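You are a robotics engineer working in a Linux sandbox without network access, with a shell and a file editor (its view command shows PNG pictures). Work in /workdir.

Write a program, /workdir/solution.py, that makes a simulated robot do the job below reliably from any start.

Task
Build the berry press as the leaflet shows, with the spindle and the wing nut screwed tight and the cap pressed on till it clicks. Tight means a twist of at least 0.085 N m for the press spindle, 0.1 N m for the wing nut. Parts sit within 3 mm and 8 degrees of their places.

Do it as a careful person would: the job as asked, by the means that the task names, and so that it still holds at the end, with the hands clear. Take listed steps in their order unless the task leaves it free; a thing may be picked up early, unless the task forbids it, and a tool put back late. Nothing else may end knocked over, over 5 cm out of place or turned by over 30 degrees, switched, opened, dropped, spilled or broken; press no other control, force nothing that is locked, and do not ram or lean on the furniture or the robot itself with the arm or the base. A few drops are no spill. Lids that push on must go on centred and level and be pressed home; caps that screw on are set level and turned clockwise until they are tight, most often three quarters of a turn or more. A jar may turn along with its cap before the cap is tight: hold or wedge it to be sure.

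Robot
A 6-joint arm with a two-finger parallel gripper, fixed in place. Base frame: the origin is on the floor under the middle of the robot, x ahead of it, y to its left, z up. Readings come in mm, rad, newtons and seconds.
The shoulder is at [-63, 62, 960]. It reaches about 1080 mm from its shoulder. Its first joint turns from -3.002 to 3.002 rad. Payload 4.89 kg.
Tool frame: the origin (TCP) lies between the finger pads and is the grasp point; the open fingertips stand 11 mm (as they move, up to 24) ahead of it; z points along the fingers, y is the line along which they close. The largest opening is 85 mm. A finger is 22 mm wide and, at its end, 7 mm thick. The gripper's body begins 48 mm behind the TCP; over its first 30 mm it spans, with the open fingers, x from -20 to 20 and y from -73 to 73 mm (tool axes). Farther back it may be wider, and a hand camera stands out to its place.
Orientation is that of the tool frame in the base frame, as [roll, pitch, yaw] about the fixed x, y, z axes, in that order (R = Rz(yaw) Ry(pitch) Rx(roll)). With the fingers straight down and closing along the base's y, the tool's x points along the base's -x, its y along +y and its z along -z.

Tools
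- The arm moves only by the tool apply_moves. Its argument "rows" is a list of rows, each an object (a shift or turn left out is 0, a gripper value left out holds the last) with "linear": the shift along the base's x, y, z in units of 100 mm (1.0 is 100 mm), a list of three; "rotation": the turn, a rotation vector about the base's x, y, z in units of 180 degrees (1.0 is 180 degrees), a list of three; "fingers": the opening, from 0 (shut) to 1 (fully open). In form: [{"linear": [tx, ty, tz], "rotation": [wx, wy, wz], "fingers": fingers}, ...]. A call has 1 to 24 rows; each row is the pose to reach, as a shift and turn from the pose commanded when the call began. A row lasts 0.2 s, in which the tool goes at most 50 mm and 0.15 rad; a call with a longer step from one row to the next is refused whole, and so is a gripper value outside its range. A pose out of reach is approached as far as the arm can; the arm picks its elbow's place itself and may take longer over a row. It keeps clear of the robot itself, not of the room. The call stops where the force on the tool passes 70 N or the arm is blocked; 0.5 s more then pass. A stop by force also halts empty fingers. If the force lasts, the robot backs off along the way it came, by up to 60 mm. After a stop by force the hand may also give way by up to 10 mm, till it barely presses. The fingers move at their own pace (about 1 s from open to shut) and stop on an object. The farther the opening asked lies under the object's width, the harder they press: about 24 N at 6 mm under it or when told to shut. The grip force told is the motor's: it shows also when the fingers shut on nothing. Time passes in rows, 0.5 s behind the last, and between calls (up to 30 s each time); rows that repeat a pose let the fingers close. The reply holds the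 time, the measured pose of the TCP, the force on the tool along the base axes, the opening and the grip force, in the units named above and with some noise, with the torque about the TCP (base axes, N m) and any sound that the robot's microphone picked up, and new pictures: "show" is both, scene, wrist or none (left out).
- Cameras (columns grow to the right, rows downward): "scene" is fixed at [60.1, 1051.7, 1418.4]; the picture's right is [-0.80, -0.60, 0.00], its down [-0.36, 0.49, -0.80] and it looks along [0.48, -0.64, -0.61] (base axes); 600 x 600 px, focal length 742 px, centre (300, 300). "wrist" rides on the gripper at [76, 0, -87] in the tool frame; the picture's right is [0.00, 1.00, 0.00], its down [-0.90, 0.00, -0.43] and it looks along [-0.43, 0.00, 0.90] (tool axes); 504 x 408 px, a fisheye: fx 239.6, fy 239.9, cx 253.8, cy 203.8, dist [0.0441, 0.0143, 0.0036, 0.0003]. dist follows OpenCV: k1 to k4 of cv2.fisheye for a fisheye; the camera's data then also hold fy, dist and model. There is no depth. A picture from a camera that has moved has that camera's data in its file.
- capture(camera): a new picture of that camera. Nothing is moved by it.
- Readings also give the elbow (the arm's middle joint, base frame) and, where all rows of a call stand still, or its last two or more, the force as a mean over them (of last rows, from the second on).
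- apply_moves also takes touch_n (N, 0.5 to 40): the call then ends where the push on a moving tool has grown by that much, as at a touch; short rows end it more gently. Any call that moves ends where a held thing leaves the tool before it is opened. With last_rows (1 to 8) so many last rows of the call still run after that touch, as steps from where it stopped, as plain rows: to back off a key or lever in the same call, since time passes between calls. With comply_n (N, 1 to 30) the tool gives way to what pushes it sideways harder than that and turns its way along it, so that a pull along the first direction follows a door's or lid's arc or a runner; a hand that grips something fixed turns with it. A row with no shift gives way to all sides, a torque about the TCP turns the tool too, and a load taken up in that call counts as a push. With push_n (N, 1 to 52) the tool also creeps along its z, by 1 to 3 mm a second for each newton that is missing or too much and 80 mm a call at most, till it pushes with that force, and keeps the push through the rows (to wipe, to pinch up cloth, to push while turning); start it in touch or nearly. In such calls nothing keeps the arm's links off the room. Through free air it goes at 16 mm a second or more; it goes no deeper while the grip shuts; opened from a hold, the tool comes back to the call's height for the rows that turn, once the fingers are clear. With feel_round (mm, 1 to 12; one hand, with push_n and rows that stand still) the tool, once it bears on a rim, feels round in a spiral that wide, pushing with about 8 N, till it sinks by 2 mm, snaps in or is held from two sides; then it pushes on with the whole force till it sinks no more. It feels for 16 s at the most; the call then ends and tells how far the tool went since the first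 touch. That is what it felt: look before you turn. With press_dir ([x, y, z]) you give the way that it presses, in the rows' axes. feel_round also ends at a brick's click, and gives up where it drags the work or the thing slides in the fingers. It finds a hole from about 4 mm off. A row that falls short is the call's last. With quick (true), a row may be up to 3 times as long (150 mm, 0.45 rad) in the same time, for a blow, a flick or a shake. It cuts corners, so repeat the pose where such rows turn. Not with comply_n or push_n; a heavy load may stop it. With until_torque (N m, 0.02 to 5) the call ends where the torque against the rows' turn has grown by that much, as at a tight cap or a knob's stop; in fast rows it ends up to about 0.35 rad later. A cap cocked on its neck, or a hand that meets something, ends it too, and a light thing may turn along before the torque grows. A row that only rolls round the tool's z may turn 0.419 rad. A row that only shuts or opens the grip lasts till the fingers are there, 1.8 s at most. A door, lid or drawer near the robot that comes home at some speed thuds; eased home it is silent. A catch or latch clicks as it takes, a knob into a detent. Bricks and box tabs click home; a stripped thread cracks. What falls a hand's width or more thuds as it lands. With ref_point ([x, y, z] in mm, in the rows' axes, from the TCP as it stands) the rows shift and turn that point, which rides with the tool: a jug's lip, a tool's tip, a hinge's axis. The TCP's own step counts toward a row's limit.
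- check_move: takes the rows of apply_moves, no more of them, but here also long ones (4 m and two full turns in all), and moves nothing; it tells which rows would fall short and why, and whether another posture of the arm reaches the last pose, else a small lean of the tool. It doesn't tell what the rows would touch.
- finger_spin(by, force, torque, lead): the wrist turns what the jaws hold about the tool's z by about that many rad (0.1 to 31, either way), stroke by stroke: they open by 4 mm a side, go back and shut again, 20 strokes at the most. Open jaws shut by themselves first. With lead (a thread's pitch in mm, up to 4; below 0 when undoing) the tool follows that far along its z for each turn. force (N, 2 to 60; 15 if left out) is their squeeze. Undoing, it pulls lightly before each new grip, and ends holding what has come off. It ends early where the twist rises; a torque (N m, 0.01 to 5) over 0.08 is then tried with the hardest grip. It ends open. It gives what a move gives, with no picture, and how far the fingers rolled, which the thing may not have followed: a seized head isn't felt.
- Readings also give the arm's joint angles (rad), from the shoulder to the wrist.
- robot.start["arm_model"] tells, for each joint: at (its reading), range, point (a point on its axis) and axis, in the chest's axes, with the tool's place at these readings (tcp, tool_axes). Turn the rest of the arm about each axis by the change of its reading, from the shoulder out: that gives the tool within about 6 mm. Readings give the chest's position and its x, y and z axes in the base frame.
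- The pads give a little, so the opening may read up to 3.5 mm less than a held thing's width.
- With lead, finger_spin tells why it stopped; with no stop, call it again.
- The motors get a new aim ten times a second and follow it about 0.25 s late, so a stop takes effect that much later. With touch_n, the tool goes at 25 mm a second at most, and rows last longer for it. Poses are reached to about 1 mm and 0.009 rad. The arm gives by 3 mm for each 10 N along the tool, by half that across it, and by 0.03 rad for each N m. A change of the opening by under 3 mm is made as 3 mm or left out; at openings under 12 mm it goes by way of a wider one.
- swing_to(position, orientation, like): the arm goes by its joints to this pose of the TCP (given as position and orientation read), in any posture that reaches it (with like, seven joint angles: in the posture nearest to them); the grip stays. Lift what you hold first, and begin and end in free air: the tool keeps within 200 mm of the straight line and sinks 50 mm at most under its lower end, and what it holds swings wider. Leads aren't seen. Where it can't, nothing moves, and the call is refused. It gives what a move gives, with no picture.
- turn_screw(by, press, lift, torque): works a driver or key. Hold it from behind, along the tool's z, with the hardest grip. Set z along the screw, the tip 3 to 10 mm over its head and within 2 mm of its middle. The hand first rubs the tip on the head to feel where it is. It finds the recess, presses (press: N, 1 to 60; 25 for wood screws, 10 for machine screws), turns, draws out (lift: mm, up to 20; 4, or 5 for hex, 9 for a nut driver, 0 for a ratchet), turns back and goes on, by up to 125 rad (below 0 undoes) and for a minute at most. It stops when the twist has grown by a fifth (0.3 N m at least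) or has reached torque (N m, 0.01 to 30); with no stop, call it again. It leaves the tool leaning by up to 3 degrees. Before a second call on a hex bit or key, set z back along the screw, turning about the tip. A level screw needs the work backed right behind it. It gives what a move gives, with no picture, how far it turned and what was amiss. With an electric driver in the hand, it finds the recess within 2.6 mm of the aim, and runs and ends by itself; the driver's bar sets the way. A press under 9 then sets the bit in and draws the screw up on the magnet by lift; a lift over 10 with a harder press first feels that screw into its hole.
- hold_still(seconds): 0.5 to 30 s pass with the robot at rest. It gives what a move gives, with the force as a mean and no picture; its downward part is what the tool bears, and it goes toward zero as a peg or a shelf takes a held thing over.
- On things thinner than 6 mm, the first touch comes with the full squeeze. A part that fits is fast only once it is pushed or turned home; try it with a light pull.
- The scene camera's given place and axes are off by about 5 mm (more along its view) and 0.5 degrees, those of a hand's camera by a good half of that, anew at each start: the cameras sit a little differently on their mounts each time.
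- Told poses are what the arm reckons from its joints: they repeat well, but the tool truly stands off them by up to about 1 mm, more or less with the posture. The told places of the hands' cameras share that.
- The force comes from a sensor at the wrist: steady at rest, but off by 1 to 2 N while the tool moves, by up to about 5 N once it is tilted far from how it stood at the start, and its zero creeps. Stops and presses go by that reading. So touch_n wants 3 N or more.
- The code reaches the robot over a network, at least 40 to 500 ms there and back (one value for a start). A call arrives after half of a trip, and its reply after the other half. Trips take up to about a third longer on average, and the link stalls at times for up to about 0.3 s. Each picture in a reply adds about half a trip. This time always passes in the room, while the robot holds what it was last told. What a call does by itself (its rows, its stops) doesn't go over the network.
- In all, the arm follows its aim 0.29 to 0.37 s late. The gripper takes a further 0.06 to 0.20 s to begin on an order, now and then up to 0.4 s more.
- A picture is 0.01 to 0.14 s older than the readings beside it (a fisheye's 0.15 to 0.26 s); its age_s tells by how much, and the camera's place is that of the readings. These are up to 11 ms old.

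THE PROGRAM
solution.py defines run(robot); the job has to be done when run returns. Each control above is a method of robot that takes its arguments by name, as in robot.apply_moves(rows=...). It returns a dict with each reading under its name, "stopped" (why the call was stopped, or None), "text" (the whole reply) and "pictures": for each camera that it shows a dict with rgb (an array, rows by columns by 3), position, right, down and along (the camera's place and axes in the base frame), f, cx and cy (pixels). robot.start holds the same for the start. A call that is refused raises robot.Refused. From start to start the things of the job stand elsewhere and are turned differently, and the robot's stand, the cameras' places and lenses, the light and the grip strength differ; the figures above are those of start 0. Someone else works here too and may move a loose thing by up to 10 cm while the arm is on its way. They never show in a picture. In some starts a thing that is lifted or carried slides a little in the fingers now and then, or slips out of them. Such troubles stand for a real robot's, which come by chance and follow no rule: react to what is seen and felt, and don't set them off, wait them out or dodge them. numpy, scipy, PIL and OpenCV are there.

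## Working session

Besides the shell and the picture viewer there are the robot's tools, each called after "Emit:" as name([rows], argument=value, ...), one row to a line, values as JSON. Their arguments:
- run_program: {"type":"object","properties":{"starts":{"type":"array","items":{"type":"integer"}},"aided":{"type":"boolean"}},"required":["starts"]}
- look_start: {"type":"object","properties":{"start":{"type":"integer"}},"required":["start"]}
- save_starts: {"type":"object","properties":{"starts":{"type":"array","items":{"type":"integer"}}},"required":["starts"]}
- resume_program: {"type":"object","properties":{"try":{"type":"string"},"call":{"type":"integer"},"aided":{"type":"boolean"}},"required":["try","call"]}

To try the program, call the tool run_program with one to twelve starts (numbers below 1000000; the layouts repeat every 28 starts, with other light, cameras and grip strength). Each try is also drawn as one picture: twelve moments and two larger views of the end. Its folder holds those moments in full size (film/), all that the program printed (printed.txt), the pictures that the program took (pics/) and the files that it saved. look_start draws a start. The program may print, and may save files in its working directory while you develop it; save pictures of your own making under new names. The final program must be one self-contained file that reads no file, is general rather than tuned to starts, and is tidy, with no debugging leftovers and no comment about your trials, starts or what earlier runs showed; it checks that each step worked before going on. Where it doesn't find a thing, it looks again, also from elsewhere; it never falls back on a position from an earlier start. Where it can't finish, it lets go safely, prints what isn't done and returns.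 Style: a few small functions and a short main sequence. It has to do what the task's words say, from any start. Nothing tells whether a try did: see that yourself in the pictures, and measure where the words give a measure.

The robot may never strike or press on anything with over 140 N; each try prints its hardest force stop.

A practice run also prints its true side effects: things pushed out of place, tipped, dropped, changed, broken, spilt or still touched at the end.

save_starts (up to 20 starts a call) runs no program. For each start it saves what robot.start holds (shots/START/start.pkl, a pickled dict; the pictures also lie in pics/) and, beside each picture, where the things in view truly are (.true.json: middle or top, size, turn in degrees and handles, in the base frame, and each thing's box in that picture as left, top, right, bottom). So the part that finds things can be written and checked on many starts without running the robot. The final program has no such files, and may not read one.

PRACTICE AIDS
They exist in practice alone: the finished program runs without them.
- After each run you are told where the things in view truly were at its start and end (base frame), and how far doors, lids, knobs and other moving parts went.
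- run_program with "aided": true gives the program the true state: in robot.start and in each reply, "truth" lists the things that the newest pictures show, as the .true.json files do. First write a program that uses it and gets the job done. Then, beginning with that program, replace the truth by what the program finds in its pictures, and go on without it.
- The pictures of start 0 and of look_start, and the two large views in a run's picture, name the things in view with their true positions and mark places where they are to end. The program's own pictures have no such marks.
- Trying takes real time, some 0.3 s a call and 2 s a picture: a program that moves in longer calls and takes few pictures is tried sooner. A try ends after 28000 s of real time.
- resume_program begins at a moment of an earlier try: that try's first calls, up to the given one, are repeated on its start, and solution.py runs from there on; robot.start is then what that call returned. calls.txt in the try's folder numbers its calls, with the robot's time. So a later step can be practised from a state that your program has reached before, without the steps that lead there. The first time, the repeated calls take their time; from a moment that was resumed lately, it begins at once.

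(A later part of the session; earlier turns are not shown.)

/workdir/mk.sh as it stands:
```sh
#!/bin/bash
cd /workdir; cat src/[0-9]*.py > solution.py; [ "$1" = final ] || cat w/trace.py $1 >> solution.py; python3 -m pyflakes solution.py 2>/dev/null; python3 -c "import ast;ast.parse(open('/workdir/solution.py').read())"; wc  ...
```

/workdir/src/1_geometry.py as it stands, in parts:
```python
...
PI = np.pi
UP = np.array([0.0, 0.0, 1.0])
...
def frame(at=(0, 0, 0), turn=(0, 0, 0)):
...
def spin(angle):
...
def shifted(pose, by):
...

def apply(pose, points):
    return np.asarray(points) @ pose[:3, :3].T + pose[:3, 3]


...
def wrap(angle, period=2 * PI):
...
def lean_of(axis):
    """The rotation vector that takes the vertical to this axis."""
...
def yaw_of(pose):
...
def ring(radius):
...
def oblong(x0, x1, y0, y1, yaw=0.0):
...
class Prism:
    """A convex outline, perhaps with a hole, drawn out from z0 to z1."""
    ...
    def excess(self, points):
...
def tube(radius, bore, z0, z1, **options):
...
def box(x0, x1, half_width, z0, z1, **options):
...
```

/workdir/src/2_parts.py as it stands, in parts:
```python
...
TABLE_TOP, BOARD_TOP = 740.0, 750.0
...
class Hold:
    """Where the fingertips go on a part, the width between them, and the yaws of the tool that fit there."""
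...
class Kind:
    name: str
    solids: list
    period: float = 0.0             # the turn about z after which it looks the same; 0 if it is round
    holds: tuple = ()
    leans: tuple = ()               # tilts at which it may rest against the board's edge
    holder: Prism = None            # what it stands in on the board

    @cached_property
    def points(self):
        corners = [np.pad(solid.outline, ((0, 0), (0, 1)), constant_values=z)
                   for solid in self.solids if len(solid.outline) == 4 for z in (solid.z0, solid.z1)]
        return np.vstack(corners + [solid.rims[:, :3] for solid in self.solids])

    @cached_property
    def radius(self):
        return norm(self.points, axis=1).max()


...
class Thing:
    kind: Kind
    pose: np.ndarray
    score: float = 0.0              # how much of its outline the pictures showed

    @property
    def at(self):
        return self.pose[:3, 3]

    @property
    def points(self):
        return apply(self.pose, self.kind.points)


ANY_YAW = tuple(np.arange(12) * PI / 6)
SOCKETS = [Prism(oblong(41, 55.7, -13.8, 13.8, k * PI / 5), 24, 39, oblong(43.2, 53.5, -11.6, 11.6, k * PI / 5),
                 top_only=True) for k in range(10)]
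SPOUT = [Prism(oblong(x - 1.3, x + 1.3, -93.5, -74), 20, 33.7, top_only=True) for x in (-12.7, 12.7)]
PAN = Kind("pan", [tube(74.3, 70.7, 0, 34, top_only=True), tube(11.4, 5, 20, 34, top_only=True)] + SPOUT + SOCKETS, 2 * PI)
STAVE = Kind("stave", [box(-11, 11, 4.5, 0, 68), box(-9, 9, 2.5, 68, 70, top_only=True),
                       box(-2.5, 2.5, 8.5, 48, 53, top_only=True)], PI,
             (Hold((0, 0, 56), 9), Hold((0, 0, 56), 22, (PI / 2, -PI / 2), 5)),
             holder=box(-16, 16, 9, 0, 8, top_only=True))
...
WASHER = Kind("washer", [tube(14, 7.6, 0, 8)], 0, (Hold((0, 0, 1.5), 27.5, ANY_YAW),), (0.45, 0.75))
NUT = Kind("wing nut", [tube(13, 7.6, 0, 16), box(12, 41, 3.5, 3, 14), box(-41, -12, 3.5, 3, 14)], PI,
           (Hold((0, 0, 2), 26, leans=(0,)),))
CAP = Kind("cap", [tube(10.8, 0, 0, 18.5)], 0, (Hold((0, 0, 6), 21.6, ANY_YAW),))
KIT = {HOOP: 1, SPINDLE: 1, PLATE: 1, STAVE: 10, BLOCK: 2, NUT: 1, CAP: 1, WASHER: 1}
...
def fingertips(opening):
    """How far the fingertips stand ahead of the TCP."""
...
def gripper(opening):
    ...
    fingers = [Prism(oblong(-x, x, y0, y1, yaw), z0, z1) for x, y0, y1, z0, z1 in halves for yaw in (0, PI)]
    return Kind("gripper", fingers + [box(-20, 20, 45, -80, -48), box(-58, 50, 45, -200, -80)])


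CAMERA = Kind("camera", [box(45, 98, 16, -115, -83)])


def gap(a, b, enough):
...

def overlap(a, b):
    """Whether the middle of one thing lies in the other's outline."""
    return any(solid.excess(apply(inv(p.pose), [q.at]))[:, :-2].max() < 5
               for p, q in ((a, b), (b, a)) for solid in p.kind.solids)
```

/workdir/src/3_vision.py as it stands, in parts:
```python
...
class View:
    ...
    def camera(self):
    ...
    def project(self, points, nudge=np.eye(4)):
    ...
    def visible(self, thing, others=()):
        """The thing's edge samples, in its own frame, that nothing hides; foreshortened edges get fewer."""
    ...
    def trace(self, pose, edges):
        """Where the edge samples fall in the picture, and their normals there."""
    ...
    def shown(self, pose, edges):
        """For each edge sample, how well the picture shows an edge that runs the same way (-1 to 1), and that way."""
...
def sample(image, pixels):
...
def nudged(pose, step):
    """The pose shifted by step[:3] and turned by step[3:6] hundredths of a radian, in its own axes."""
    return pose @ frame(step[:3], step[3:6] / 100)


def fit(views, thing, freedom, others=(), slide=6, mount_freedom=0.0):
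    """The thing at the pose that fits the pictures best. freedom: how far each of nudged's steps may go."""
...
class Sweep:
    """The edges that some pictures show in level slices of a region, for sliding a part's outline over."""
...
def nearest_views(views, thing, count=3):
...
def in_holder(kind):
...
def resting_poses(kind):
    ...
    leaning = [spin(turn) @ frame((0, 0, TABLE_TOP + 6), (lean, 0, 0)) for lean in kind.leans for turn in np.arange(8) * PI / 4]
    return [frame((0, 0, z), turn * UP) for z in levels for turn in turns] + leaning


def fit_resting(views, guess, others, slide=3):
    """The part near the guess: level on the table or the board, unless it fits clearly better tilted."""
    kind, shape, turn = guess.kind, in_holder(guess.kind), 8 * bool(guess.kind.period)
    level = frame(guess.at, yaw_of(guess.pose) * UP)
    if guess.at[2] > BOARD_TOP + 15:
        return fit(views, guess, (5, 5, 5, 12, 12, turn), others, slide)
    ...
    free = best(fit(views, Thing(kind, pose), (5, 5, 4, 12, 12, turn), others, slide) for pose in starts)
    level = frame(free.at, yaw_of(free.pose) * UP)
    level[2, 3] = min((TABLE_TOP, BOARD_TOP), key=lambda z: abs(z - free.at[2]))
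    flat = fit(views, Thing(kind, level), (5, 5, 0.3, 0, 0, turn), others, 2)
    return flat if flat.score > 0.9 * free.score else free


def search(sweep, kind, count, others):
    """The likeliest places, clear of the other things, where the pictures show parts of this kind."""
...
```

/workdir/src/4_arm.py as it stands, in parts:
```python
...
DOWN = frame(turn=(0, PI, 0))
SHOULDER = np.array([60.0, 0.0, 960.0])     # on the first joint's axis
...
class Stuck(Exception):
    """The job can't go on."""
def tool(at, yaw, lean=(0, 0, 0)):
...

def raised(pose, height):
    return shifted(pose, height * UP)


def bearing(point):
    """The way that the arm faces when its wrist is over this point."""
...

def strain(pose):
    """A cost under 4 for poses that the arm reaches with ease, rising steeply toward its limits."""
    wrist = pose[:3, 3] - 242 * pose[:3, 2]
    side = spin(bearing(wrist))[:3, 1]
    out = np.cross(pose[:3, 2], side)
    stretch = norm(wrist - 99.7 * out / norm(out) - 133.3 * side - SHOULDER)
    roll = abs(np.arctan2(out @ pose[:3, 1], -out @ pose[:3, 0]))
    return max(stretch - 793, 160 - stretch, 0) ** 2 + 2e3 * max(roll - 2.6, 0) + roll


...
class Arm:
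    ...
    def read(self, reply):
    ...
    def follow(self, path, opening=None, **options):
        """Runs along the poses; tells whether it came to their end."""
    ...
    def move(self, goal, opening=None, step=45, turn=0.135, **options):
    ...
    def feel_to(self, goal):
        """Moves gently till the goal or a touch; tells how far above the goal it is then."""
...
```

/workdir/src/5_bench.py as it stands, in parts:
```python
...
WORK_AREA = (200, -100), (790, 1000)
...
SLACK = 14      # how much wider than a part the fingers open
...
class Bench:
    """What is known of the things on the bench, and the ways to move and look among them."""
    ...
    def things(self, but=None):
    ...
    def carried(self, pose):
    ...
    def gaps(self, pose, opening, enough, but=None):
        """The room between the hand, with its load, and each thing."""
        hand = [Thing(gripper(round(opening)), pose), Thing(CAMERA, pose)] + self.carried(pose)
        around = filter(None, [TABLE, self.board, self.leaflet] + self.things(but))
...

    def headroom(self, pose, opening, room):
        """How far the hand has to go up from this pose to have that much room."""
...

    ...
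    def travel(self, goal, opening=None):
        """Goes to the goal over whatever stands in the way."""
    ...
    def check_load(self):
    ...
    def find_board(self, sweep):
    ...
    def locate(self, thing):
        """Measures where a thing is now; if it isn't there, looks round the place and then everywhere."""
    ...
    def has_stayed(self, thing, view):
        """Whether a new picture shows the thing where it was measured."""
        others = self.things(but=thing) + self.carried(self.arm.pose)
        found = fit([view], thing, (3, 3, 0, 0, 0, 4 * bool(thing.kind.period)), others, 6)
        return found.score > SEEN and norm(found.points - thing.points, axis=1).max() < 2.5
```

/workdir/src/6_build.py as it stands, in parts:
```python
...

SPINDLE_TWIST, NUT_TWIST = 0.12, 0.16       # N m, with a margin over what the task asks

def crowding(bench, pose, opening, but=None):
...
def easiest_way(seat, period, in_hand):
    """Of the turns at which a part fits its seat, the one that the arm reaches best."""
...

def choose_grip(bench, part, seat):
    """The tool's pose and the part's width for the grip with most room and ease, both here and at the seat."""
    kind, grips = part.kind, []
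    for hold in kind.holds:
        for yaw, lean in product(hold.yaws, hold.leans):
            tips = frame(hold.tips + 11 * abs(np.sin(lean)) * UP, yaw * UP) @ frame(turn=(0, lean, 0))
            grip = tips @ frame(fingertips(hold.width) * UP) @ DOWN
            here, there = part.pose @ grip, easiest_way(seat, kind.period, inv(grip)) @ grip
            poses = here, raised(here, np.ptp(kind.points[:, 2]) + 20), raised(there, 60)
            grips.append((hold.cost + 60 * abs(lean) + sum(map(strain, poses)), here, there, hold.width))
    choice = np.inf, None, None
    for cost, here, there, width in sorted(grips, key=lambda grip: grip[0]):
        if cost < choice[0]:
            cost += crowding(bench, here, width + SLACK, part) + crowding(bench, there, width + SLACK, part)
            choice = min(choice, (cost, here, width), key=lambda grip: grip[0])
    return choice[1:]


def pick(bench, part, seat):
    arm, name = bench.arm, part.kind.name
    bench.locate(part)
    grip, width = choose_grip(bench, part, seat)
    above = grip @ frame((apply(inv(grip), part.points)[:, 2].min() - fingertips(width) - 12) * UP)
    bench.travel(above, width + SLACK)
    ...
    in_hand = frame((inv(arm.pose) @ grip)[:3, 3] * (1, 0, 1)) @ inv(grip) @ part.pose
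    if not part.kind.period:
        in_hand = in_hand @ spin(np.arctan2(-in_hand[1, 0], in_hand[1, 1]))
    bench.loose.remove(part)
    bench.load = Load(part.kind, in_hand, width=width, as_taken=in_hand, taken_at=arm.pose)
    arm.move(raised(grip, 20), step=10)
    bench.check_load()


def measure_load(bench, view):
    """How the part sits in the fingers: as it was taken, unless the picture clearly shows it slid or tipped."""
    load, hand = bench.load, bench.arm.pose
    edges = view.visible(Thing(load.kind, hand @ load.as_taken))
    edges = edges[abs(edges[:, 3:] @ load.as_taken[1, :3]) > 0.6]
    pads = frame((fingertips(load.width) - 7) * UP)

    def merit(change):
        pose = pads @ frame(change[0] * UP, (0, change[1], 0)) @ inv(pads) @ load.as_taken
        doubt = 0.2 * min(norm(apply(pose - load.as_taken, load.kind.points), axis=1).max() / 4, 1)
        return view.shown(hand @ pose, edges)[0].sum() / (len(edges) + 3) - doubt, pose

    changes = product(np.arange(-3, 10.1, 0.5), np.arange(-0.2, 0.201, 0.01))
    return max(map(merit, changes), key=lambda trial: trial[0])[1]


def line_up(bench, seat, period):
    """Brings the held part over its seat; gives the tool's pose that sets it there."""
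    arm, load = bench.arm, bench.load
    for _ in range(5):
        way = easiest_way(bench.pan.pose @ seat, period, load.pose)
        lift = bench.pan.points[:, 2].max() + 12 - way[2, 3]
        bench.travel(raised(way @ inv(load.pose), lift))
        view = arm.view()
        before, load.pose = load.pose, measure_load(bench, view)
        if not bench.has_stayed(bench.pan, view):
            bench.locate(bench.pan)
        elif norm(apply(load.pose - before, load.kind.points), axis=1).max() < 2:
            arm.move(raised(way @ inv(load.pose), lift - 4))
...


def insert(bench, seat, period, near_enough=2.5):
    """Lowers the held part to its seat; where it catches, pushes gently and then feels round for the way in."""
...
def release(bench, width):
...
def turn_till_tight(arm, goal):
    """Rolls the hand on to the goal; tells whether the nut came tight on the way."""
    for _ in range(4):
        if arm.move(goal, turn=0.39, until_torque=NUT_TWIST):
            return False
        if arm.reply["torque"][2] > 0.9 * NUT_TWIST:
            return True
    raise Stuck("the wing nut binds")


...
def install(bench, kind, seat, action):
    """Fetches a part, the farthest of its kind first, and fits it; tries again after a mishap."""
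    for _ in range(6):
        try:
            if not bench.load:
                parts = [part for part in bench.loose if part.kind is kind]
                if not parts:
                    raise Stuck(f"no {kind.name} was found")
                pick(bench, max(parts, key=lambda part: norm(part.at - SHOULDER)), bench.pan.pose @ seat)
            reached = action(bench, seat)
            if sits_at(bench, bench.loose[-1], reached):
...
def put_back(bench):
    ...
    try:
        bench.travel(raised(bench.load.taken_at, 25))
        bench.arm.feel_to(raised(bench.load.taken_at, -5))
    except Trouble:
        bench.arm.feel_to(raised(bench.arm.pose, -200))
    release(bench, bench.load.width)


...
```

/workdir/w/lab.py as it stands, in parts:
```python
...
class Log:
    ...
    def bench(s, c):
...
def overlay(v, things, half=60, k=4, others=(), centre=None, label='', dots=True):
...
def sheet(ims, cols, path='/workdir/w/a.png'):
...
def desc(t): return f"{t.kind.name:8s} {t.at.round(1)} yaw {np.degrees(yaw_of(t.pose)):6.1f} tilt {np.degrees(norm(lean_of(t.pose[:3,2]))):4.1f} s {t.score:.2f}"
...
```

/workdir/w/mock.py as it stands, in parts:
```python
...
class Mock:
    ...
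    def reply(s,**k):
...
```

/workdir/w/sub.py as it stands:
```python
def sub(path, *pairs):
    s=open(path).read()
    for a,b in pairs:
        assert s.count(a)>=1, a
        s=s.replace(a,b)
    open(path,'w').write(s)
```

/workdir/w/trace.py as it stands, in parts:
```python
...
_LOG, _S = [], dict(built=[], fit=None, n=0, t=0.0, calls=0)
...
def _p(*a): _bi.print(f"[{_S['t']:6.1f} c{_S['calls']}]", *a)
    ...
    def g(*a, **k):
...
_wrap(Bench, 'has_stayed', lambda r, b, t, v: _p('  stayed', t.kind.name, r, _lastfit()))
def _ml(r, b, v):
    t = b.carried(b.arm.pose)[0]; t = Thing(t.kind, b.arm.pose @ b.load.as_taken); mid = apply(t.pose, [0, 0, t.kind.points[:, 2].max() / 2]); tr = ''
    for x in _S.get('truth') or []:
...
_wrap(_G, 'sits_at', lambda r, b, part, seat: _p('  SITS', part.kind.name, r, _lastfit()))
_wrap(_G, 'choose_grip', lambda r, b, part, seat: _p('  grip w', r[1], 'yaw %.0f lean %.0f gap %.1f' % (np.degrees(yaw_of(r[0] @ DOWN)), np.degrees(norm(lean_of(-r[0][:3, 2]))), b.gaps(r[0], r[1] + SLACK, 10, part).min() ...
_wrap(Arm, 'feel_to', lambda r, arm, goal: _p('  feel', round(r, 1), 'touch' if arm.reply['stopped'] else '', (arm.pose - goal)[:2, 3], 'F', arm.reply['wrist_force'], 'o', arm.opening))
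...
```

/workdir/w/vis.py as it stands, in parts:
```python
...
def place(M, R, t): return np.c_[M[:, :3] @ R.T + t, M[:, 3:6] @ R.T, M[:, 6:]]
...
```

```bash
cd /workdir && cp -r src w/src_018 && python3 - <<'E'
import sys; sys.path.insert(0,'w')
from sub import sub
sub('src/2_parts.py',
('''    holder: Prism = None            # what it stands in on the board
''','''    holder: Prism = None            # what it stands in on the board
    topples: bool = False           # whether it may lie on its side or upside down
'''),
('''    @property
    def points(self):
        return apply(self.pose, self.kind.points)
''','''    @property
    def points(self):
        return apply(self.pose, self.kind.points)

    @property
    def middle(self):
        return apply(self.pose, np.ptp(self.kind.points[:, 2]) / 2 * UP)

    @property
    def toppled(self):
        """By how many quarter turns it has fallen over."""
        return round(norm(lean_of(self.pose[:3, 2] + 1e-6)) / (PI / 2)) if self.kind.topples else 0

    @property
    def has_heading(self):
        return self.kind.period > 0 or self.toppled == 1
'''),
('''CAP = Kind("cap", [tube(10.8, 0, 0, 18.5)], 0, (Hold((0, 0, 6), 21.6, ANY_YAW),))''',
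 '''CAP = Kind("cap", [tube(10.8, 0, 0, 18.5)], 0, (Hold((0, 0, 6), 21.6, ANY_YAW),), topples=True)'''),
('''box(-58, 50, 45, -200, -80)])''','''box(-58, 50, 45, -290, -80)])'''),
('''CAMERA = Kind("camera", [box(45, 98, 16, -115, -83)])
''','''CAMERA = Kind("camera", [box(45, 98, 16, -115, -83)])
WRIST = Kind("wrist", [Prism(oblong(-150, 0, -190, 55), -50, 50)])
'''),
('''    return any(solid.excess(apply(inv(p.pose), [q.at]))[:, :-2].max() < 5
               for p, q in ((a, b), (b, a)) for solid in p.kind.solids)''',
'''    def covers(thing, solid, place):
        height = apply(thing.pose, (solid.z0 + solid.z1) / 2 * UP)[2]
        return solid.excess(apply(inv(thing.pose), [(*place[:2], height)])).max() < 5
    return any(covers(p, solid, q.middle) for p, q in ((a, b), (b, a)) for solid in p.kind.solids)'''))
sub('src/3_vision.py',
('''    """The pose shifted by step[:3] and turned by step[3:6] hundredths of a radian, in its own axes."""
    return pose @ frame(step[:3], step[3:6] / 100)''',
'''    """The pose shifted by step[:3] and turned by step[3:6] hundredths of a radian, in the base's axes."""
    return frame(pose[:3, 3] + step[:3], step[3:6] / 100) @ shifted(pose, -pose[:3, 3])'''),
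('''    return [frame((0, 0, z), turn * UP) for z in levels for turn in turns] + leaning
''','''    lying = [frame((0, 0, z + kind.points[:, 0].max()), turn * UP) @ frame(turn=(0, PI / 2, 0))
             for z in levels * kind.topples for turn in np.arange(12) * PI / 12]
    return [frame((0, 0, z), turn * UP) for z in levels for turn in turns] + leaning + lying


def settled(thing):
    """The thing resting flat on the table or the board."""
    heading = np.arctan2(thing.pose[1, 2], thing.pose[0, 2]) if thing.toppled else yaw_of(thing.pose)
    pose = frame(thing.at, heading * UP) @ frame(turn=(0, thing.toppled * PI / 2, 0))
    low = apply(pose, thing.kind.points)[:, 2].min()
    return Thing(thing.kind, raised(pose, min(TABLE_TOP - low, BOARD_TOP - low, key=abs)))


def examine_cap(views, cap):
    """The cap is black, and its open end is the one with a still darker middle."""
    def brightness(view, pose, radius, z=0.0):
        return np.median(sample(view.image, view.project(apply(pose, np.insert(ring(radius), 2, z, 1)))[None]))

    def facing(view, pose):
        ray = pose[:3, 3] - view.camera[:3, 3]
        return ray @ pose[:3, 2] / norm(ray)

    end_for_end = frame(CAP.points[:, 2].max() * UP, (0, PI, 0))
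    view, pose = max(product(views, (cap.pose, cap.pose @ end_for_end)), key=lambda pair: facing(*pair))
    is_open = brightness(view, pose, 2) < 0.7 * brightness(view, pose, 7.5)
    is_black = brightness(view, pose, 8, 14) < 0.5 * np.median(view.image[:200])
    return Thing(CAP, pose if is_open else pose @ end_for_end, cap.score * is_black)
'''),
('''    kind, shape, turn = guess.kind, in_holder(guess.kind), 8 * bool(guess.kind.period)
    level = frame(guess.at, yaw_of(guess.pose) * UP)
    if guess.at[2] > BOARD_TOP + 15:''','''    kind, shape, turn = guess.kind, in_holder(guess.kind), 8 * guess.has_heading
    level = frame(guess.at, yaw_of(guess.pose) * UP)
    if guess.points[:, 2].min() > BOARD_TOP + 15:'''),
('''    level = frame(free.at, yaw_of(free.pose) * UP)
    level[2, 3] = min((TABLE_TOP, BOARD_TOP), key=lambda z: abs(z - free.at[2]))
    flat = fit(views, Thing(kind, level), (5, 5, 0.3, 0, 0, turn), others, 2)
    return flat if flat.score > 0.9 * free.score else free
''','''    flat = fit(views, settled(free), (5, 5, 0.3, 0, 0, turn), others, 2)
    found = flat if flat.score > 0.9 * free.score else free
    return examine_cap(views, found) if kind is CAP else found
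'''))
sub('src/1_geometry.py',('''def apply(pose, points):''','''def raised(pose, height):
    return shifted(pose, height * UP)


def apply(pose, points):'''))
sub('src/4_arm.py',('''def raised(pose, height):
    return shifted(pose, height * UP)


''',''),
('''def strain(pose):
    """A cost under 4 for poses that the arm reaches with ease, rising steeply toward its limits."""
    wrist = pose[:3, 3] - 242 * pose[:3, 2]
    side = spin(bearing(wrist))[:3, 1]
    out = np.cross(pose[:3, 2], side)
    stretch = norm(wrist - 99.7 * out / norm(out) - 133.3 * side - SHOULDER)
    roll = abs(np.arctan2(out @ pose[:3, 1], -out @ pose[:3, 0]))
''','''def wrist_of(pose):
    """The wrist's pose for a pose of the tool: x along its middle joint's axis, y along its first's."""
    centre = pose[:3, 3] - 242 * pose[:3, 2]
    level = frame(centre, bearing(centre) * UP)
    return level @ frame(turn=(0, np.arctan2(-level[:3, 0] @ pose[:3, 2], -pose[2, 2]), 0))


def strain(pose):
    """A cost under 4 for poses that the arm reaches with ease, rising steeply toward its limits."""
    wrist = wrist_of(pose)
    stretch = norm(apply(wrist, (-99.7, -133.3, 0)) - SHOULDER)
    roll = abs(np.arctan2(wrist[:3, 0] @ pose[:3, 1], -wrist[:3, 0] @ pose[:3, 0]))
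'''))
sub('src/5_bench.py',
('''Thing(CAMERA, pose)] + self.carried(pose)''','''Thing(CAMERA, pose), Thing(WRIST, wrist_of(pose))] + self.carried(pose)'''),
('''4 * bool(thing.kind.period)), others, 6)''','''4 * thing.has_heading), others, 6)'''))
sub('src/6_build.py',
('''def choose_grip(bench, part, seat):
    """The tool's pose and the part's width for the grip with most room and ease, both here and at the seat."""
    kind, grips = part.kind, []
    for hold in kind.holds:
        for yaw, lean in product(hold.yaws, hold.leans):
            tips = frame(hold.tips + 11 * abs(np.sin(lean)) * UP, yaw * UP) @ frame(turn=(0, lean, 0))
            grip = tips @ frame(fingertips(hold.width) * UP) @ DOWN
            here, there = part.pose @ grip, easiest_way(seat, kind.period, inv(grip)) @ grip
            poses = here, raised(here, np.ptp(kind.points[:, 2]) + 20), raised(there, 60)
            grips.append((hold.cost + 60 * abs(lean) + sum(map(strain, poses)), here, there, hold.width))
    choice = np.inf, None, None
    for cost, here, there, width in sorted(grips, key=lambda grip: grip[0]):
        if cost < choice[0]:
            cost += crowding(bench, here, width + SLACK, part) + crowding(bench, there, width + SLACK, part)
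            choice = min(choice, (cost, here, width), key=lambda grip: grip[0])
    return choice[1:]


def pick(bench, part, seat):
    arm, name = bench.arm, part.kind.name
    bench.locate(part)
    grip, width = choose_grip(bench, part, seat)
''','''def grips_for_seat(part, seat):
    """Ways to take a part to its seat: a cost, the tool's poses here and there, and the width between the fingers."""
    for hold in part.kind.holds:
        for yaw, lean in product(hold.yaws, hold.leans):
            tips = frame(hold.tips + 11 * abs(np.sin(lean)) * UP, yaw * UP) @ frame(turn=(0, lean, 0))
            grip = tips @ frame(fingertips(hold.width) * UP) @ DOWN
            there = easiest_way(seat, part.kind.period, inv(grip)) @ grip
            yield hold.cost + 60 * abs(lean), part.pose @ grip, there, hold.width


def grips_for_turning(part, place):
    """Ways to turn a fallen part up by a quarter turn, leaning one way to take it and the other to set it down."""
    width, axis = part.kind.holds[0].width, part.pose[:3, 2]
    headings = [np.arctan2(axis[1], axis[0])] if part.toppled == 1 else ANY_YAW
    for heading, new_heading, lean, roll in product(headings, ANY_YAW, (0.7, 0.87), (0, PI)):
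        grip = frame(fingertips(width) * UP, roll * UP) @ DOWN
        here = frame(part.middle, heading * UP) @ frame(turn=(0, lean, 0)) @ grip
        there = frame(place, new_heading * UP) @ frame(turn=(0, lean - PI / 2, 0)) @ grip
        low = apply(there @ inv(here), part.points)[:, 2].min()
        yield 20 * (roll == 0) + abs(wrap(new_heading - heading)), here, raised(there, place[2] - low), width


def choose_grip(bench, part, grips):
    """The grip with most room and ease at both ends of its way."""
    lift, choice = np.ptp(part.points[:, 2]) + 20, (np.inf,)
    grips = [(cost + sum(map(strain, (here, raised(here, lift), raised(there, 60)))), here, there, width)
             for cost, here, there, width in grips]
    for cost, here, there, width in sorted(grips, key=lambda grip: grip[0]):
        if cost < choice[0]:
            cost += crowding(bench, here, width + SLACK, part) + crowding(bench, there, width + SLACK, part)
            choice = min(choice, (cost, here, there, width), key=lambda grip: grip[0])
    return choice[1:]


def pick(bench, part, grips):
    """Takes the part with the best of the grips; gives the tool's pose at the other end of the way."""
    arm, name = bench.arm, part.kind.name
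    grip, there, width = choose_grip(bench, part, grips)
'''),
('''    if not part.kind.period:
        in_hand''','''    if not part.has_heading:
        in_hand'''),
('''    arm.move(raised(grip, 20), step=10)
    bench.check_load()


def measure_load(bench, view):
    """How the part sits in the fingers: as it was taken, unless the picture clearly shows it slid or tipped."""
    load, hand = bench.load, bench.arm.pose
    edges = view.visible(Thing(load.kind, hand @ load.as_taken))
''','''    arm.move(raised(grip, 20), step=10)
    bench.check_load()
    return there


def set_down(bench, pose):
    bench.travel(raised(pose, 25))
    bench.arm.feel_to(raised(pose, -3))
    bench.check_load()
    release(bench, bench.load.width)


def fetch(bench, kind, seat):
    """Takes a part, the farthest of its kind; one that has fallen over is first stood up on the board."""
    for _ in range(6):
        parts = [part for part in bench.loose if part.kind is kind]
        if not parts:
            raise Stuck(f"no {kind.name} was found")
        part = max(parts, key=lambda part: norm(part.at - SHOULDER))
        bench.locate(part)
        if not part.toppled:
            return pick(bench, part, grips_for_seat(part, bench.pan.pose @ seat))
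        set_down(bench, pick(bench, part, grips_for_turning(part, bench.free_place(part))))
    raise Stuck(f"the {kind.name} could not be stood up")


def measure_load(load, views):
    """How the part sits in the fingers: as it was taken, unless the pictures clearly show it slid or tipped."""
    edges = views[-1].visible(Thing(load.kind, views[-1].hand.pose @ load.as_taken))
'''),
('''        doubt = 0.2 * min(norm(apply(pose - load.as_taken, load.kind.points), axis=1).max() / 4, 1)
        return view.shown(hand @ pose, edges)[0].sum() / (len(edges) + 3) - doubt, pose

    changes = product(np.arange(-3, 10.1, 0.5), np.arange(-0.2, 0.201, 0.01))
    return max(map(merit, changes), key=lambda trial: trial[0])[1]
''','''        shown = np.mean([view.shown(view.hand.pose @ pose, edges)[0].sum() for view in views]) / (len(edges) + 3)
        return shown - 0.2 * min(apart(load.kind, pose, load.as_taken) / 4, 1), pose

    changes = product(np.arange(-3, 10.1, 0.5), np.arange(-0.2, 0.201, 0.01))
    pose = max(map(merit, changes), key=lambda trial: trial[0])[1]
    return pose if apart(load.kind, pose, load.as_taken) > 2.8 else load.as_taken
'''),
('''    arm, load = bench.arm, bench.load
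    for _ in range(5):''','''    arm, load, views = bench.arm, bench.load, []
    for _ in range(5):'''),
('''        view = arm.view()
        before, load.pose = load.pose, measure_load(bench, view)
        if not bench.has_stayed(bench.pan, view):
            bench.locate(bench.pan)
        elif norm(apply(load.pose - before, load.kind.points), axis=1).max() < 2:''',
'''        views.append(arm.view())
        before, load.pose = load.pose, measure_load(load, views)
        if not bench.has_stayed(bench.pan, views[-1]):
            bench.locate(bench.pan)
        elif apart(load.kind, load.pose, before) < 2:'''),
('''    for _ in range(4):
        if arm.move(goal, turn=0.39, until_torque=NUT_TWIST):
            return False
        if arm.reply["torque"][2] > 0.9 * NUT_TWIST:
            return True
    raise Stuck("the wing nut binds")
''','''    at_rest = arm.reply["torque"][2]
    if arm.move(goal, turn=0.39, until_torque=NUT_TWIST):
        return False
    for _ in range(12):     # a fast turn springs back after its stop, so the rest goes in small steps
        arm.follow([arm.aim @ spin(0.1)] * 2)
        if arm.reply["torque"][2] - at_rest > NUT_TWIST:
            return True
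    return False
'''),
('''    """Fetches a part, the farthest of its kind first, and fits it; tries again after a mishap."""''','''    """Fetches a part and fits it; tries again after a mishap."""'''),
('''                parts = [part for part in bench.loose if part.kind is kind]
                if not parts:
                    raise Stuck(f"no {kind.name} was found")
                pick(bench, max(parts, key=lambda part: norm(part.at - SHOULDER)), bench.pan.pose @ seat)
''','''                fetch(bench, kind, seat)
'''),
('''        bench.travel(raised(bench.load.taken_at, 25))
        bench.arm.feel_to(raised(bench.load.taken_at, -5))
    except Trouble:
        bench.arm.feel_to(raised(bench.arm.pose, -200))
    release(bench, bench.load.width)
''','''        set_down(bench, bench.load.taken_at)
    except Trouble:
        if bench.load:
            bench.arm.feel_to(raised(bench.arm.pose, -200))
            release(bench, bench.load.width)
'''),
('SPINDLE_TWIST, NUT_TWIST = 0.12, 0.16','SPINDLE_TWIST, NUT_TWIST = 0.12, 0.18'))
sub('src/2_parts.py',('''def overlap(a, b):''','''def apart(kind, pose, other):
    """How far any point of a part moves from one pose to the other."""
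    return norm(apply(pose - other, kind.points), axis=1).max()


def overlap(a, b):'''))
sub('src/5_bench.py',('''norm(found.points - thing.points, axis=1).max() < 2.5''','''apart(thing.kind, found.pose, thing.pose) < 2.5'''),
('''    def headroom(self''','''    def free_place(self, part):
        """A place on the board, near the part, with room round it."""
        places = apply(self.board.pose, [(x, y, 10) for x in range(-100, 51, 25) for y in range(-325, 326, 25)])
        taken = np.vstack([thing.points for thing in self.things(but=part)])
        return min(places, key=lambda place: norm(place - part.at) - 9 * min(norm(taken - place, axis=1).min(), 90))

    def headroom(self'''))
sub('w/trace.py',
('''def _ml(r, b, v):
''','''def _ml(r, load, v):
    b = _S['bench']
'''),
('''lambda r, b, part, seat: _p('  grip w', r[1], 'yaw %.0f lean %.0f gap %.1f' % (np.degrees(yaw_of(r[0] @ DOWN)), np.degrees(norm(lean_of(-r[0][:3, 2]))), b.gaps(r[0], r[1] + SLACK, 10, part).min())))''',
'''lambda r, b, part, seat: _p('  grip w', r[2], *['yaw %.0f lean %.0f gap %.1f |' % (np.degrees(yaw_of(g @ DOWN)), np.degrees(norm(lean_of(-g[:3, 2]))), b.gaps(g, r[2] + SLACK, 10, part).min()) for g in r[:2]]))'''))
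E
python3 - <<'E'
exec(open('/workdir/w/lab.py').read())
old={}; exec(''.join(open(f).read() for f in sorted(glob.glob('/workdir/w/src_018/[0-9]*.py'))), old)
rng=np.random.default_rng(0)
print(max(abs(strain(p)-old['strain'](p)) for p in [tool(rng.uniform((300,0,760),(650,800,950)),rng.uniform(-3,3),(*rng.uniform(-.6,.6,2),0)) for _ in range(300)]))
E
cat w/t18.py; cat w/mock.py
```

```text
5.820766091346741e-11
exec(open('/workdir/w/lab.py').read())
import json
out=[]
for s in map(int,sys.argv[1:]):
    V,L,mount=load(f'runs/016_start{s}'); mount[:],pan=pickle.load(open(f'w/cal{s}.pkl','rb'))
    sw=Sweep([V[f's{k}'] for k in range(11)],(200,-100),(790,1000))
    t0=time.time(); board=find_board(sw); print(s,desc(board),round(time.time()-t0,1))
    known=[Thing(PAN,pan),Thing(LEAFLET,board.pose)]
    for kind,n in KIT.items():
        t0=time.time()
        c=search(sw,kind,n,known)[:n+2]; known+=c[:n]
        tr=[t for t in L['start']['truth'] if kind.name in t['name']]
        print('   ',kind.name,round(time.time()-t0,1),' '.join(('*' if any(norm(x.at[:2]-t['centre'][:2])<7 for t in tr) else '')+(f'{x.at[0]:.0f},{x.at[1]:.0f},{x.at[2]:.0f}/{np.degrees(norm(lean_of(x.pose[:3,2]))):.0f}:' if n<10 else '')+f'{x.score:.2f}' for x in c))
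import glob, json, pickle, sys, time
exec(''.join(open(f).read() for f in sorted(glob.glob('/workdir/src/[0-9]*.py'))))
np.set_printoptions(precision=1, suppress=True, linewidth=170)
NAMES={'stave':STAVE,'hoop':HOOP,'spindle':SPINDLE,'plate':PLATE,'block':BLOCK,'washer':WASHER,'nut':NUT,'cap':CAP}
def truth(s):
    T={}
    for f in glob.glob(f'/workdir/shots/{s}/pics/*.true.json'):
        d=json.load(open(f)); d=d['things'] if isinstance(d,dict) else d
        for t in d: T[t['name'],tuple(np.round(np.array(t['centre'])/5))]=t
    return list(T.values())
def stretch(pose):
    wrist = pose[:3, 3] - 242 * pose[:3, 2]; side = spin(bearing(wrist))[:3, 1]; out = np.cross(pose[:3, 2], side)
    return norm(wrist - 99.7 * out / norm(out) - 133.3 * side - SHOULDER), abs(np.arctan2(out @ pose[:3, 1], -out @ pose[:3, 0]))
class Mock:
    class Refused(Exception): pass
    def __init__(s,start):
        s.start=start; s.pose=frame(start['position'],Rotation.from_euler('xyz',start['orientation']).as_rotvec()); s.o=85; s.t=0; s.width=0; s.worst=(0,); s.roll=0; s.calls=0; s.n=0; s.gap=(99,)
    def reply(s,**k):
        s.calls+=1
        return dict(dict(position=s.pose[:3,3].copy(),orientation=Rotation.from_matrix(s.pose[:3,:3]).as_euler('xyz'),opening=s.o,stopped=None,torque=[0,0,0.2],time=s.t),**k)
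    def apply_moves(s,rows,**k):
        assert 1<=len(rows)<=24; p0=prev=s.pose
        for r in rows:
            p=frame(p0[:3,3]+100*np.array(r.get('linear',[0,0,0])),PI*np.array(r.get('rotation',[0,0,0])))@frame(-p0[:3,3])@p0
            d=inv(prev)@p; w=turn_of(d); assert norm(d[:3,3])<50 and (norm(w)<0.15 or (norm(w[:2])<1e-3 and norm(w)<0.419)),(d[:3,3],w); prev=p
            st,ro=stretch(p); s.worst=max(s.worst,(round(st),s.what,tuple(p[:3,3].round()))); s.roll=max(s.roll,ro)
            if 'fingers' in r: assert 0<=r['fingers']<=1; s.o=r['fingers']*85 or s.width
            if s.check: s.gap=min(s.gap,(round(s.bench.gaps(p,s.o,30).min(),1),s.what))
        s.pose=prev; s.t+=0.2*len(rows)+0.8
        if 'until_torque' in k:
            s.n+=1
            if s.n==12: return s.reply(stopped='torque')
        return s.reply(heard='snap' if 'push_n' in k else None)
    def finger_spin(s,**k): s.t+=110; return s.reply(stopped='torque')
def go(s):
    robot=Mock(pickle.load(open(f'/workdir/shots/{s}/start.pkl','rb'))); robot.what='stock'; robot.check=False; grips=[]
    def stock(b):
        robot.bench=b
        for t in truth(s):
            yaw=np.radians(t['yaw']); c=t['centre']; z=t['foot_top_z'][0]
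            if 'pan' in t['name']: b.pan=Thing(PAN,frame((*c[:2],750),yaw*UP)@frame((0,10,0)))
            for n,k in NAMES.items():
                if n in t['name'] and not (n=='spindle' and 'cap' in t['name']): b.loose.append(Thing(k,frame((*c[:2],max(z,740)),yaw*UP)))
        st=np.array([t.at for t in b.loose if t.kind is STAVE]); b.board=Thing(BOARD,frame((st[:,0].max()+41,st[:,1].max()-331,740))); b.leaflet=Thing(LEAFLET,b.board.pose@frame((148,0,0)))
        for k,n in KIT.items():
            while sum(t.kind is k for t in b.loose)<n: b.loose.append(Thing(k,frame({SPINDLE:(st[:,0].max()+125,st[:,1].max()-470,750)}.get(k,(400+90*len(b.loose)%270,-90,740)))))
    Bench.take_stock=stock; Arm.view=lambda a: setattr(robot,'t',robot.t+0.8)
    def measure(b,t): robot.what=t.kind.name; b.close_views(t); return True
    Bench.measure=measure; Bench.has_stayed=lambda *a: True
    G=globals(); G['measure_load']=lambda b,v: b.load.pose
    def sits(b,part,seat): b.close_views(Thing(part.kind,b.pan.pose@seat)); return True
    G['sits_at']=sits
    def cg(b,part,seat):
        r=CG(b,part,seat); robot.width=r[1]; grips.append(f"{part.kind.name[:2]}{r[1]:.0f}/{np.degrees(norm(lean_of(-r[0][:3,2]))):.0f}/{b.gaps(r[0],r[1]+SLACK,10,part).min():.0f}"); return r
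    G['choose_grip']=cg
    def tr(b,*a):
        robot.check=True; TR(b,*a); robot.check=False
    Bench.travel=tr
    t0=time.time(); run(robot); print(s,'t',round(robot.t),'calls',robot.calls,'cpu',round(time.time()-t0),'stretch',robot.worst,'roll',round(robot.roll,2),'gap',robot.gap,'\n   ',' '.join(grips))
CG,TR=choose_grip,Bench.travel
for s in sys.argv[1:]: go(int(s))
```

```bash
cd /workdir && cat > w/inv.py <<'E'
exec(open('/workdir/w/lab.py').read())
def survey_of(s):
    if '_' in s:
        L=Log(s); V=[L.view(c) for c in L.ids[:11]]; b=L.bench(L.ids[17]); return V,b.pan.pose
    V,L,mount=load(f'runs/016_start{s}'); mount[:],pan=pickle.load(open(f'w/cal{s}.pkl','rb')); return [V[f's{k}'] for k in range(11)],pan
for s in sys.argv[1:]:
    V,pan=survey_of(s); sw=Sweep(V,*WORK_AREA); b=Bench.__new__(Bench); b.find_board(sw)
    known=[Thing(PAN,pan),b.leaflet]; print(s,desc(b.board))
    for kind,n in KIT.items():
        t0=time.time()
        c=search(sw,kind,n,known)[:n+2]; known+=c[:n]
        if kind in (NUT,CAP,WASHER,STAVE) or c[n-1].score<0.3: print('   ',kind.name,round(time.time()-t0,1),' '.join((f'{x.at[0]:.0f},{x.at[1]:.0f},{x.at[2]:.0f}/{np.degrees(norm(lean_of(x.pose[:3,2]))):.0f}:' if n<10 else '')+f'{x.score:.2f}' for x in c))
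E
python3 w/inv.py 018_start22 018_start0 018_start3 1 > w/o1 2>&1 & python3 w/inv.py 2 4 8 11 > w/o2 2>&1; wait; cat w/o1 w/o2
python3 - <<'E'
import sys; sys.path.insert(0,'w')
from sub import sub
sub('w/mock.py',("G['measure_load']=lambda b,v: b.load.pose","G['measure_load']=lambda l,v: l.pose"),
("robot.width=r[1]","robot.width=r[2]"),("{r[1]:.0f}/","{r[2]:.0f}/"),("r[1]+SLACK","r[2]+SLACK"),
("    Bench.take_stock=stock;","""        cap=[t for t in b.loose if t.kind is CAP][0]; cap.pose=b.board.pose@frame((-40,-420,0),s*UP)@frame(turn=(0,s%3*PI/2,0)); cap.pose=raised(cap.pose,740-cap.points[:,2].min())
    Bench.take_stock=stock;"""),
("torque=[0,0,0.2]","torque=[0,0,0.2*(s.calls%2)]"))
E
python3 w/mock.py 1 2 22 26
```

```text
018_start22 board    [425.4 519.8 740. ] yaw   -0.0 tilt  0.0 s 0.38
    stave 3.0 0.38 0.36 0.34 0.32 0.31 0.31 0.29 0.28 0.26 0.24 0.09 0.03
    wing nut 2.0 306,139,745/11:0.49 425,94,733/3:0.17 267,720,742/8:0.04
    cap 1.4 363,95,748/84:0.46 284,147,751/90:0.03 424,96,758/172:0.00
    washer 3.2 424,95,740/0:0.59 273,324,742/49:0.23 379,472,751/20:0.15
018_start0 board    [518.3 422.9 740. ] yaw    0.9 tilt  0.0 s 0.33
    stave 2.9 0.28 0.27 0.27 0.26 0.24 0.24 0.24 0.24 0.24 0.22 0.08 0.03
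    wing nut 2.0 383,107,750/0:0.39 368,582,746/0:0.03 368,280,750/0:0.03
    cap 1.5 378,223,739/90:0.33 449,53,750/0:0.00 607,59,759/0:0.00
    washer 3.2 604,59,750/0:0.52 451,49,751/36:0.37 253,174,746/24:0.10
018_start3 board    [475.7 568.9 740. ] yaw    0.0 tilt  0.0 s 0.38
    stave 2.6 0.34 0.34 0.32 0.32 0.31 0.30 0.29 0.28 0.27 0.10 0.09 0.08
    wing nut 1.9 526,193,738/2:0.15 323,368,736/8:0.06 319,767,748/5:0.06
    cap 1.4 433,131,740/0:0.69 315,451,761/90:0.12 315,370,761/90:0.12
    washer 3.2 359,238,756/9:0.40 437,895,745/51:0.27 324,401,744/53:0.10
1 board    [476.2 569.  740. ] yaw   -0.1 tilt  0.0 s 0.36
    stave 2.7 0.37 0.35 0.34 0.33 0.32 0.32 0.31 0.30 0.30 0.26 0.05 0.05
    wing nut 2.0 463,178,740/0:0.39 349,302,743/12:0.20 340,355,750/0:0.17
    cap 1.4 344,356,750/0:0.00 350,304,759/177:0.00 312,769,743/101:0.00
    washer 3.7 352,301,750/0:0.52 377,884,747/51:0.36 376,838,750/58:0.32
2 board    [574.3 518.9 740. ] yaw    0.0 tilt  0.0 s 0.41
    stave 2.9 0.35 0.35 0.34 0.33 0.32 0.32 0.30 0.30 0.29 0.28 0.06 0.05
    wing nut 1.9 433,244,750/0:0.46 435,296,742/4:0.23 495,152,745/8:0.22
    cap 1.4 281,-53,761/90:0.05 494,154,750/0:0.00 439,296,769/0:0.00
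    washer 3.5 436,296,750/0:0.64 497,155,753/19:0.38 420,324,750/48:0.14
4 board    [574.8 519.8 740. ] yaw    0.0 tilt  0.0 s 0.42
    stave 2.7 0.39 0.39 0.37 0.36 0.36 0.34 0.31 0.28 0.28 0.27 0.03 0.02
    wing nut 1.9 459,230,750/0:0.46 552,193,745/7:0.12 436,252,739/5:0.06
    cap 1.5 283,-49,750/86:0.09 550,196,750/0:0.00 613,97,757/4:0.00
    washer 4.0 618,98,740/0:0.47 552,196,750/0:0.29 537,886,740/61:0.19
8 board    [476.1 518.6 740. ] yaw   -0.0 tilt  0.0 s 0.47
    stave 2.7 0.36 0.35 0.34 0.34 0.33 0.31 0.31 0.30 0.28 0.24 0.05 0.03
    wing nut 1.9 382,235,750/0:0.51 558,147,737/2:0.21 452,193,745/7:0.17
    cap 1.5 451,195,750/0:0.00 557,145,762/172:0.00 316,711,762/101:0.00
    washer 3.5 558,147,746/33:0.45 376,885,740/50:0.33 324,323,742/50:0.26
11 board    [524.8 519.2 740. ] yaw    0.1 tilt  0.0 s 0.45
    stave 2.7 0.32 0.31 0.31 0.30 0.30 0.29 0.28 0.28 0.28 0.25 0.02 0.01
    wing nut 1.9 390,287,750/0:0.47 422,148,740/0:0.20 523,77,740/0:0.17
    cap 1.4 526,77,740/0:0.71 363,399,762/94:-0.00 419,147,736/2:0.00
    washer 3.5 423,150,748/43:0.35 374,324,746/57:0.24 374,713,748/60:0.22
Stopped: the wing nut did not come tight. Not done: wing nut, cap.
1 t 938 calls 353 cpu 13 stretch (801, 'hoop', (np.float64(583.0), np.float64(786.0), np.float64(882.0))) roll 2.77 gap (np.float64(10.6), 'stave') 
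    st22/23/10 st22/23/10 st22/23/10 st22/11/10 st9/11/10 st9/0/10 st9/0/10 st9/0/10 st9/0/10 st9/0/10 ho12/0/3 sp14/0/10 pl30/0/10 bl28/0/3 bl28/0/3 wa28/0/3 wi26/0/3
Stopped: the wing nut did not come tight. Not done: wing nut, cap.
2 t 942 calls 353 cpu 13 stretch (796, 'stave', (np.float64(535.0), np.float64(841.0), np.float64(925.0))) roll 2.77 gap (np.float64(10.0), 'plate') 
    st22/23/10 st22/23/10 st22/23/10 st22/11/10 st9/11/10 st9/0/10 st9/0/10 st9/0/10 st9/0/10 st9/0/10 ho12/11/3 sp14/0/10 pl30/0/10 bl28/0/3 bl28/0/3 wa28/0/3 wi26/0/3
Stopped: the wing nut did not come tight. Not done: wing nut, cap.
22 t 941 calls 353 cpu 13 stretch (806, 'hoop', (np.float64(543.0), np.float64(748.0), np.float64(919.0))) roll 2.77 gap (np.float64(11.3), 'stave') 
    st22/11/10 st9/11/10 st9/0/10 st9/0/10 st9/0/10 st9/0/10 st9/0/10 st9/0/10 st9/0/10 st9/0/10 ho12/0/3 sp14/0/10 pl30/0/10 bl28/0/3 bl28/0/3 wa28/0/3 wi26/0/3
The press is built.
26 t 959 calls 342 cpu 15 stretch (806, 'hoop', (np.float64(543.0), np.float64(748.0), np.float64(919.0))) roll 2.41 gap (np.float64(10.0), 'cap') 
    st22/11/10 st9/11/10 st9/0/10 st9/0/10 st9/0/10 st9/0/10 st9/0/10 st9/0/10 st9/0/10 st9/0/10 ho12/0/3 sp14/0/10 pl30/0/10 bl28/0/3 bl28/0/3 wa28/0/3 wi26/0/3 ca22/40/3 ca22/40/2 ca22/0/4
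```

```bash
cd /workdir && head -12 runs/018_start3/printed.txt | cut -c1-200; python3 - <<'E'
import sys; sys.argv=['']
exec(open('/workdir/w/inv.py').read())
ims=[]
for s,at in (('018_start0',(449,53,750)),('018_start3',(433,131,740)),('1',(344,356,750)),('2',(494,154,750)),('4',(550,196,750)),('8',(451,195,750)),('11',(526,77,740))):
    V,pan=survey_of(s); cap=Thing(CAP,frame(at)); vs=nearest_views(V,cap); cap=fit(vs,cap,(3,3,.3,0,0,0))
    for v in vs:
        b=lambda r,z: sample(v.image, v.project(apply(cap.pose, np.insert(ring(r), 2, z, 1)))[None]).mean(2).ravel()
        med=np.median(v.image[:200])
        print(s,'%.2f'%cap.score,med.round(),'top r2 %.0f r7.5 %.0f'%(np.median(b(2,18.5)),np.median(b(7.5,18.5))),'mid q',np.percentile(b(8,9),[10,25,50]).round())
        ims.append(overlay(v,[cap],20,5,dots=False,label=s))
sheet(ims,7)
E
```

```text
[ 132.2 c57] stock board [475.7 568.9 740. ] yaw 0.0 tilt 0.0 s 0.37 | pan [544.  615.1 749.6] yaw -90.3 tilt 0.0 s 0.57 mount [ 2.1  1.1 -4.2] [ 0.2 -0.2  0.3]
[ 132.2 c57]    staves 0.35 0.34 0.33 0.33 0.32 0.31 0.29 0.28 0.26 0.26
[ 132.2 c57]    hoop [545.6 809.4 750. ] yaw 90.3 tilt 0.0 s 0.50
[ 132.2 c57]    spindle [560.9 429.9 750. ] yaw 0.0 tilt 0.0 s 0.38
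[ 132.2 c57]    plate [555.9 309.9 749.7] yaw 0.0 tilt 0.0 s 0.65
[ 132.2 c57]    block [340.8 422.1 749.7] yaw 155.7 tilt 0.0 s 0.53
[ 132.2 c57]    block [450.7 404.6 749.7] yaw 90.0 tilt 0.0 s 0.47
[ 132.2 c57]    wing nut [358.9 237.1 750. ] yaw 88.0 tilt 0.0 s 0.50
[ 132.2 c57]    cap [433.  131.4 739.9] yaw -0.0 tilt 0.0 s 0.69
[ 132.2 c57]    washer [525.7 192.1 740.1] yaw -88.0 tilt 0.0 s 0.43
[ 159.4 c61] measure True 0.44 stave [435.9 900.  750. ] yaw 179.7 tilt 0.0 s 0.32 d[-0.2 -0.2  0.1] r[0.  0.  1.2] [0.38, 0.5]
[ 159.4 c61]   grip w 22 yaw -90 lean 23 gap 10.0
018_start0 0.66 127.0 top r2 132 r7.5 90 mid q [51. 61. 80.]
018_start0 0.66 164.0 top r2 119 r7.5 68 mid q [68. 70. 73.]
018_start0 0.66 142.0 top r2 100 r7.5 77 mid q [23. 36. 68.]
018_start3 0.69 171.0 top r2 129 r7.5 75 mid q [55. 58. 66.]
018_start3 0.69 153.0 top r2 149 r7.5 97 mid q [51. 62. 98.]
018_start3 0.69 137.0 top r2 112 r7.5 67 mid q [38. 48. 55.]
1 0.66 164.0 top r2 134 r7.5 77 mid q [71. 72. 86.]
1 0.66 195.0 top r2 70 r7.5 57 mid q [16. 17. 50.]
1 0.66 192.0 top r2 66 r7.5 68 mid q [12. 16. 52.]
2 0.61 173.0 top r2 149 r7.5 89 mid q [56. 75. 84.]
2 0.61 148.0 top r2 171 r7.5 118 mid q [ 61.  79. 106.]
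2 0.61 186.0 top r2 152 r7.5 91 mid q [69. 84. 90.]
4 0.68 172.0 top r2 163 r7.5 101 mid q [ 76.  79. 110.]
4 0.68 188.0 top r2 135 r7.5 100 mid q [41. 66. 89.]
4 0.68 158.0 top r2 160 r7.5 98 mid q [ 17.  30. 101.]
8 0.65 153.0 top r2 152 r7.5 99 mid q [66. 77. 84.]
8 0.65 145.0 top r2 91 r7.5 59 mid q [25. 40. 52.]
8 0.65 157.0 top r2 83 r7.5 48 mid q [10. 24. 58.]
11 0.71 160.0 top r2 115 r7.5 78 mid q [64. 70. 77.]
11 0.71 146.0 top r2 115 r7.5 69 mid q [38. 48. 65.]
11 0.71 149.0 top r2 136 r7.5 90 mid q [43. 59. 98.]
```

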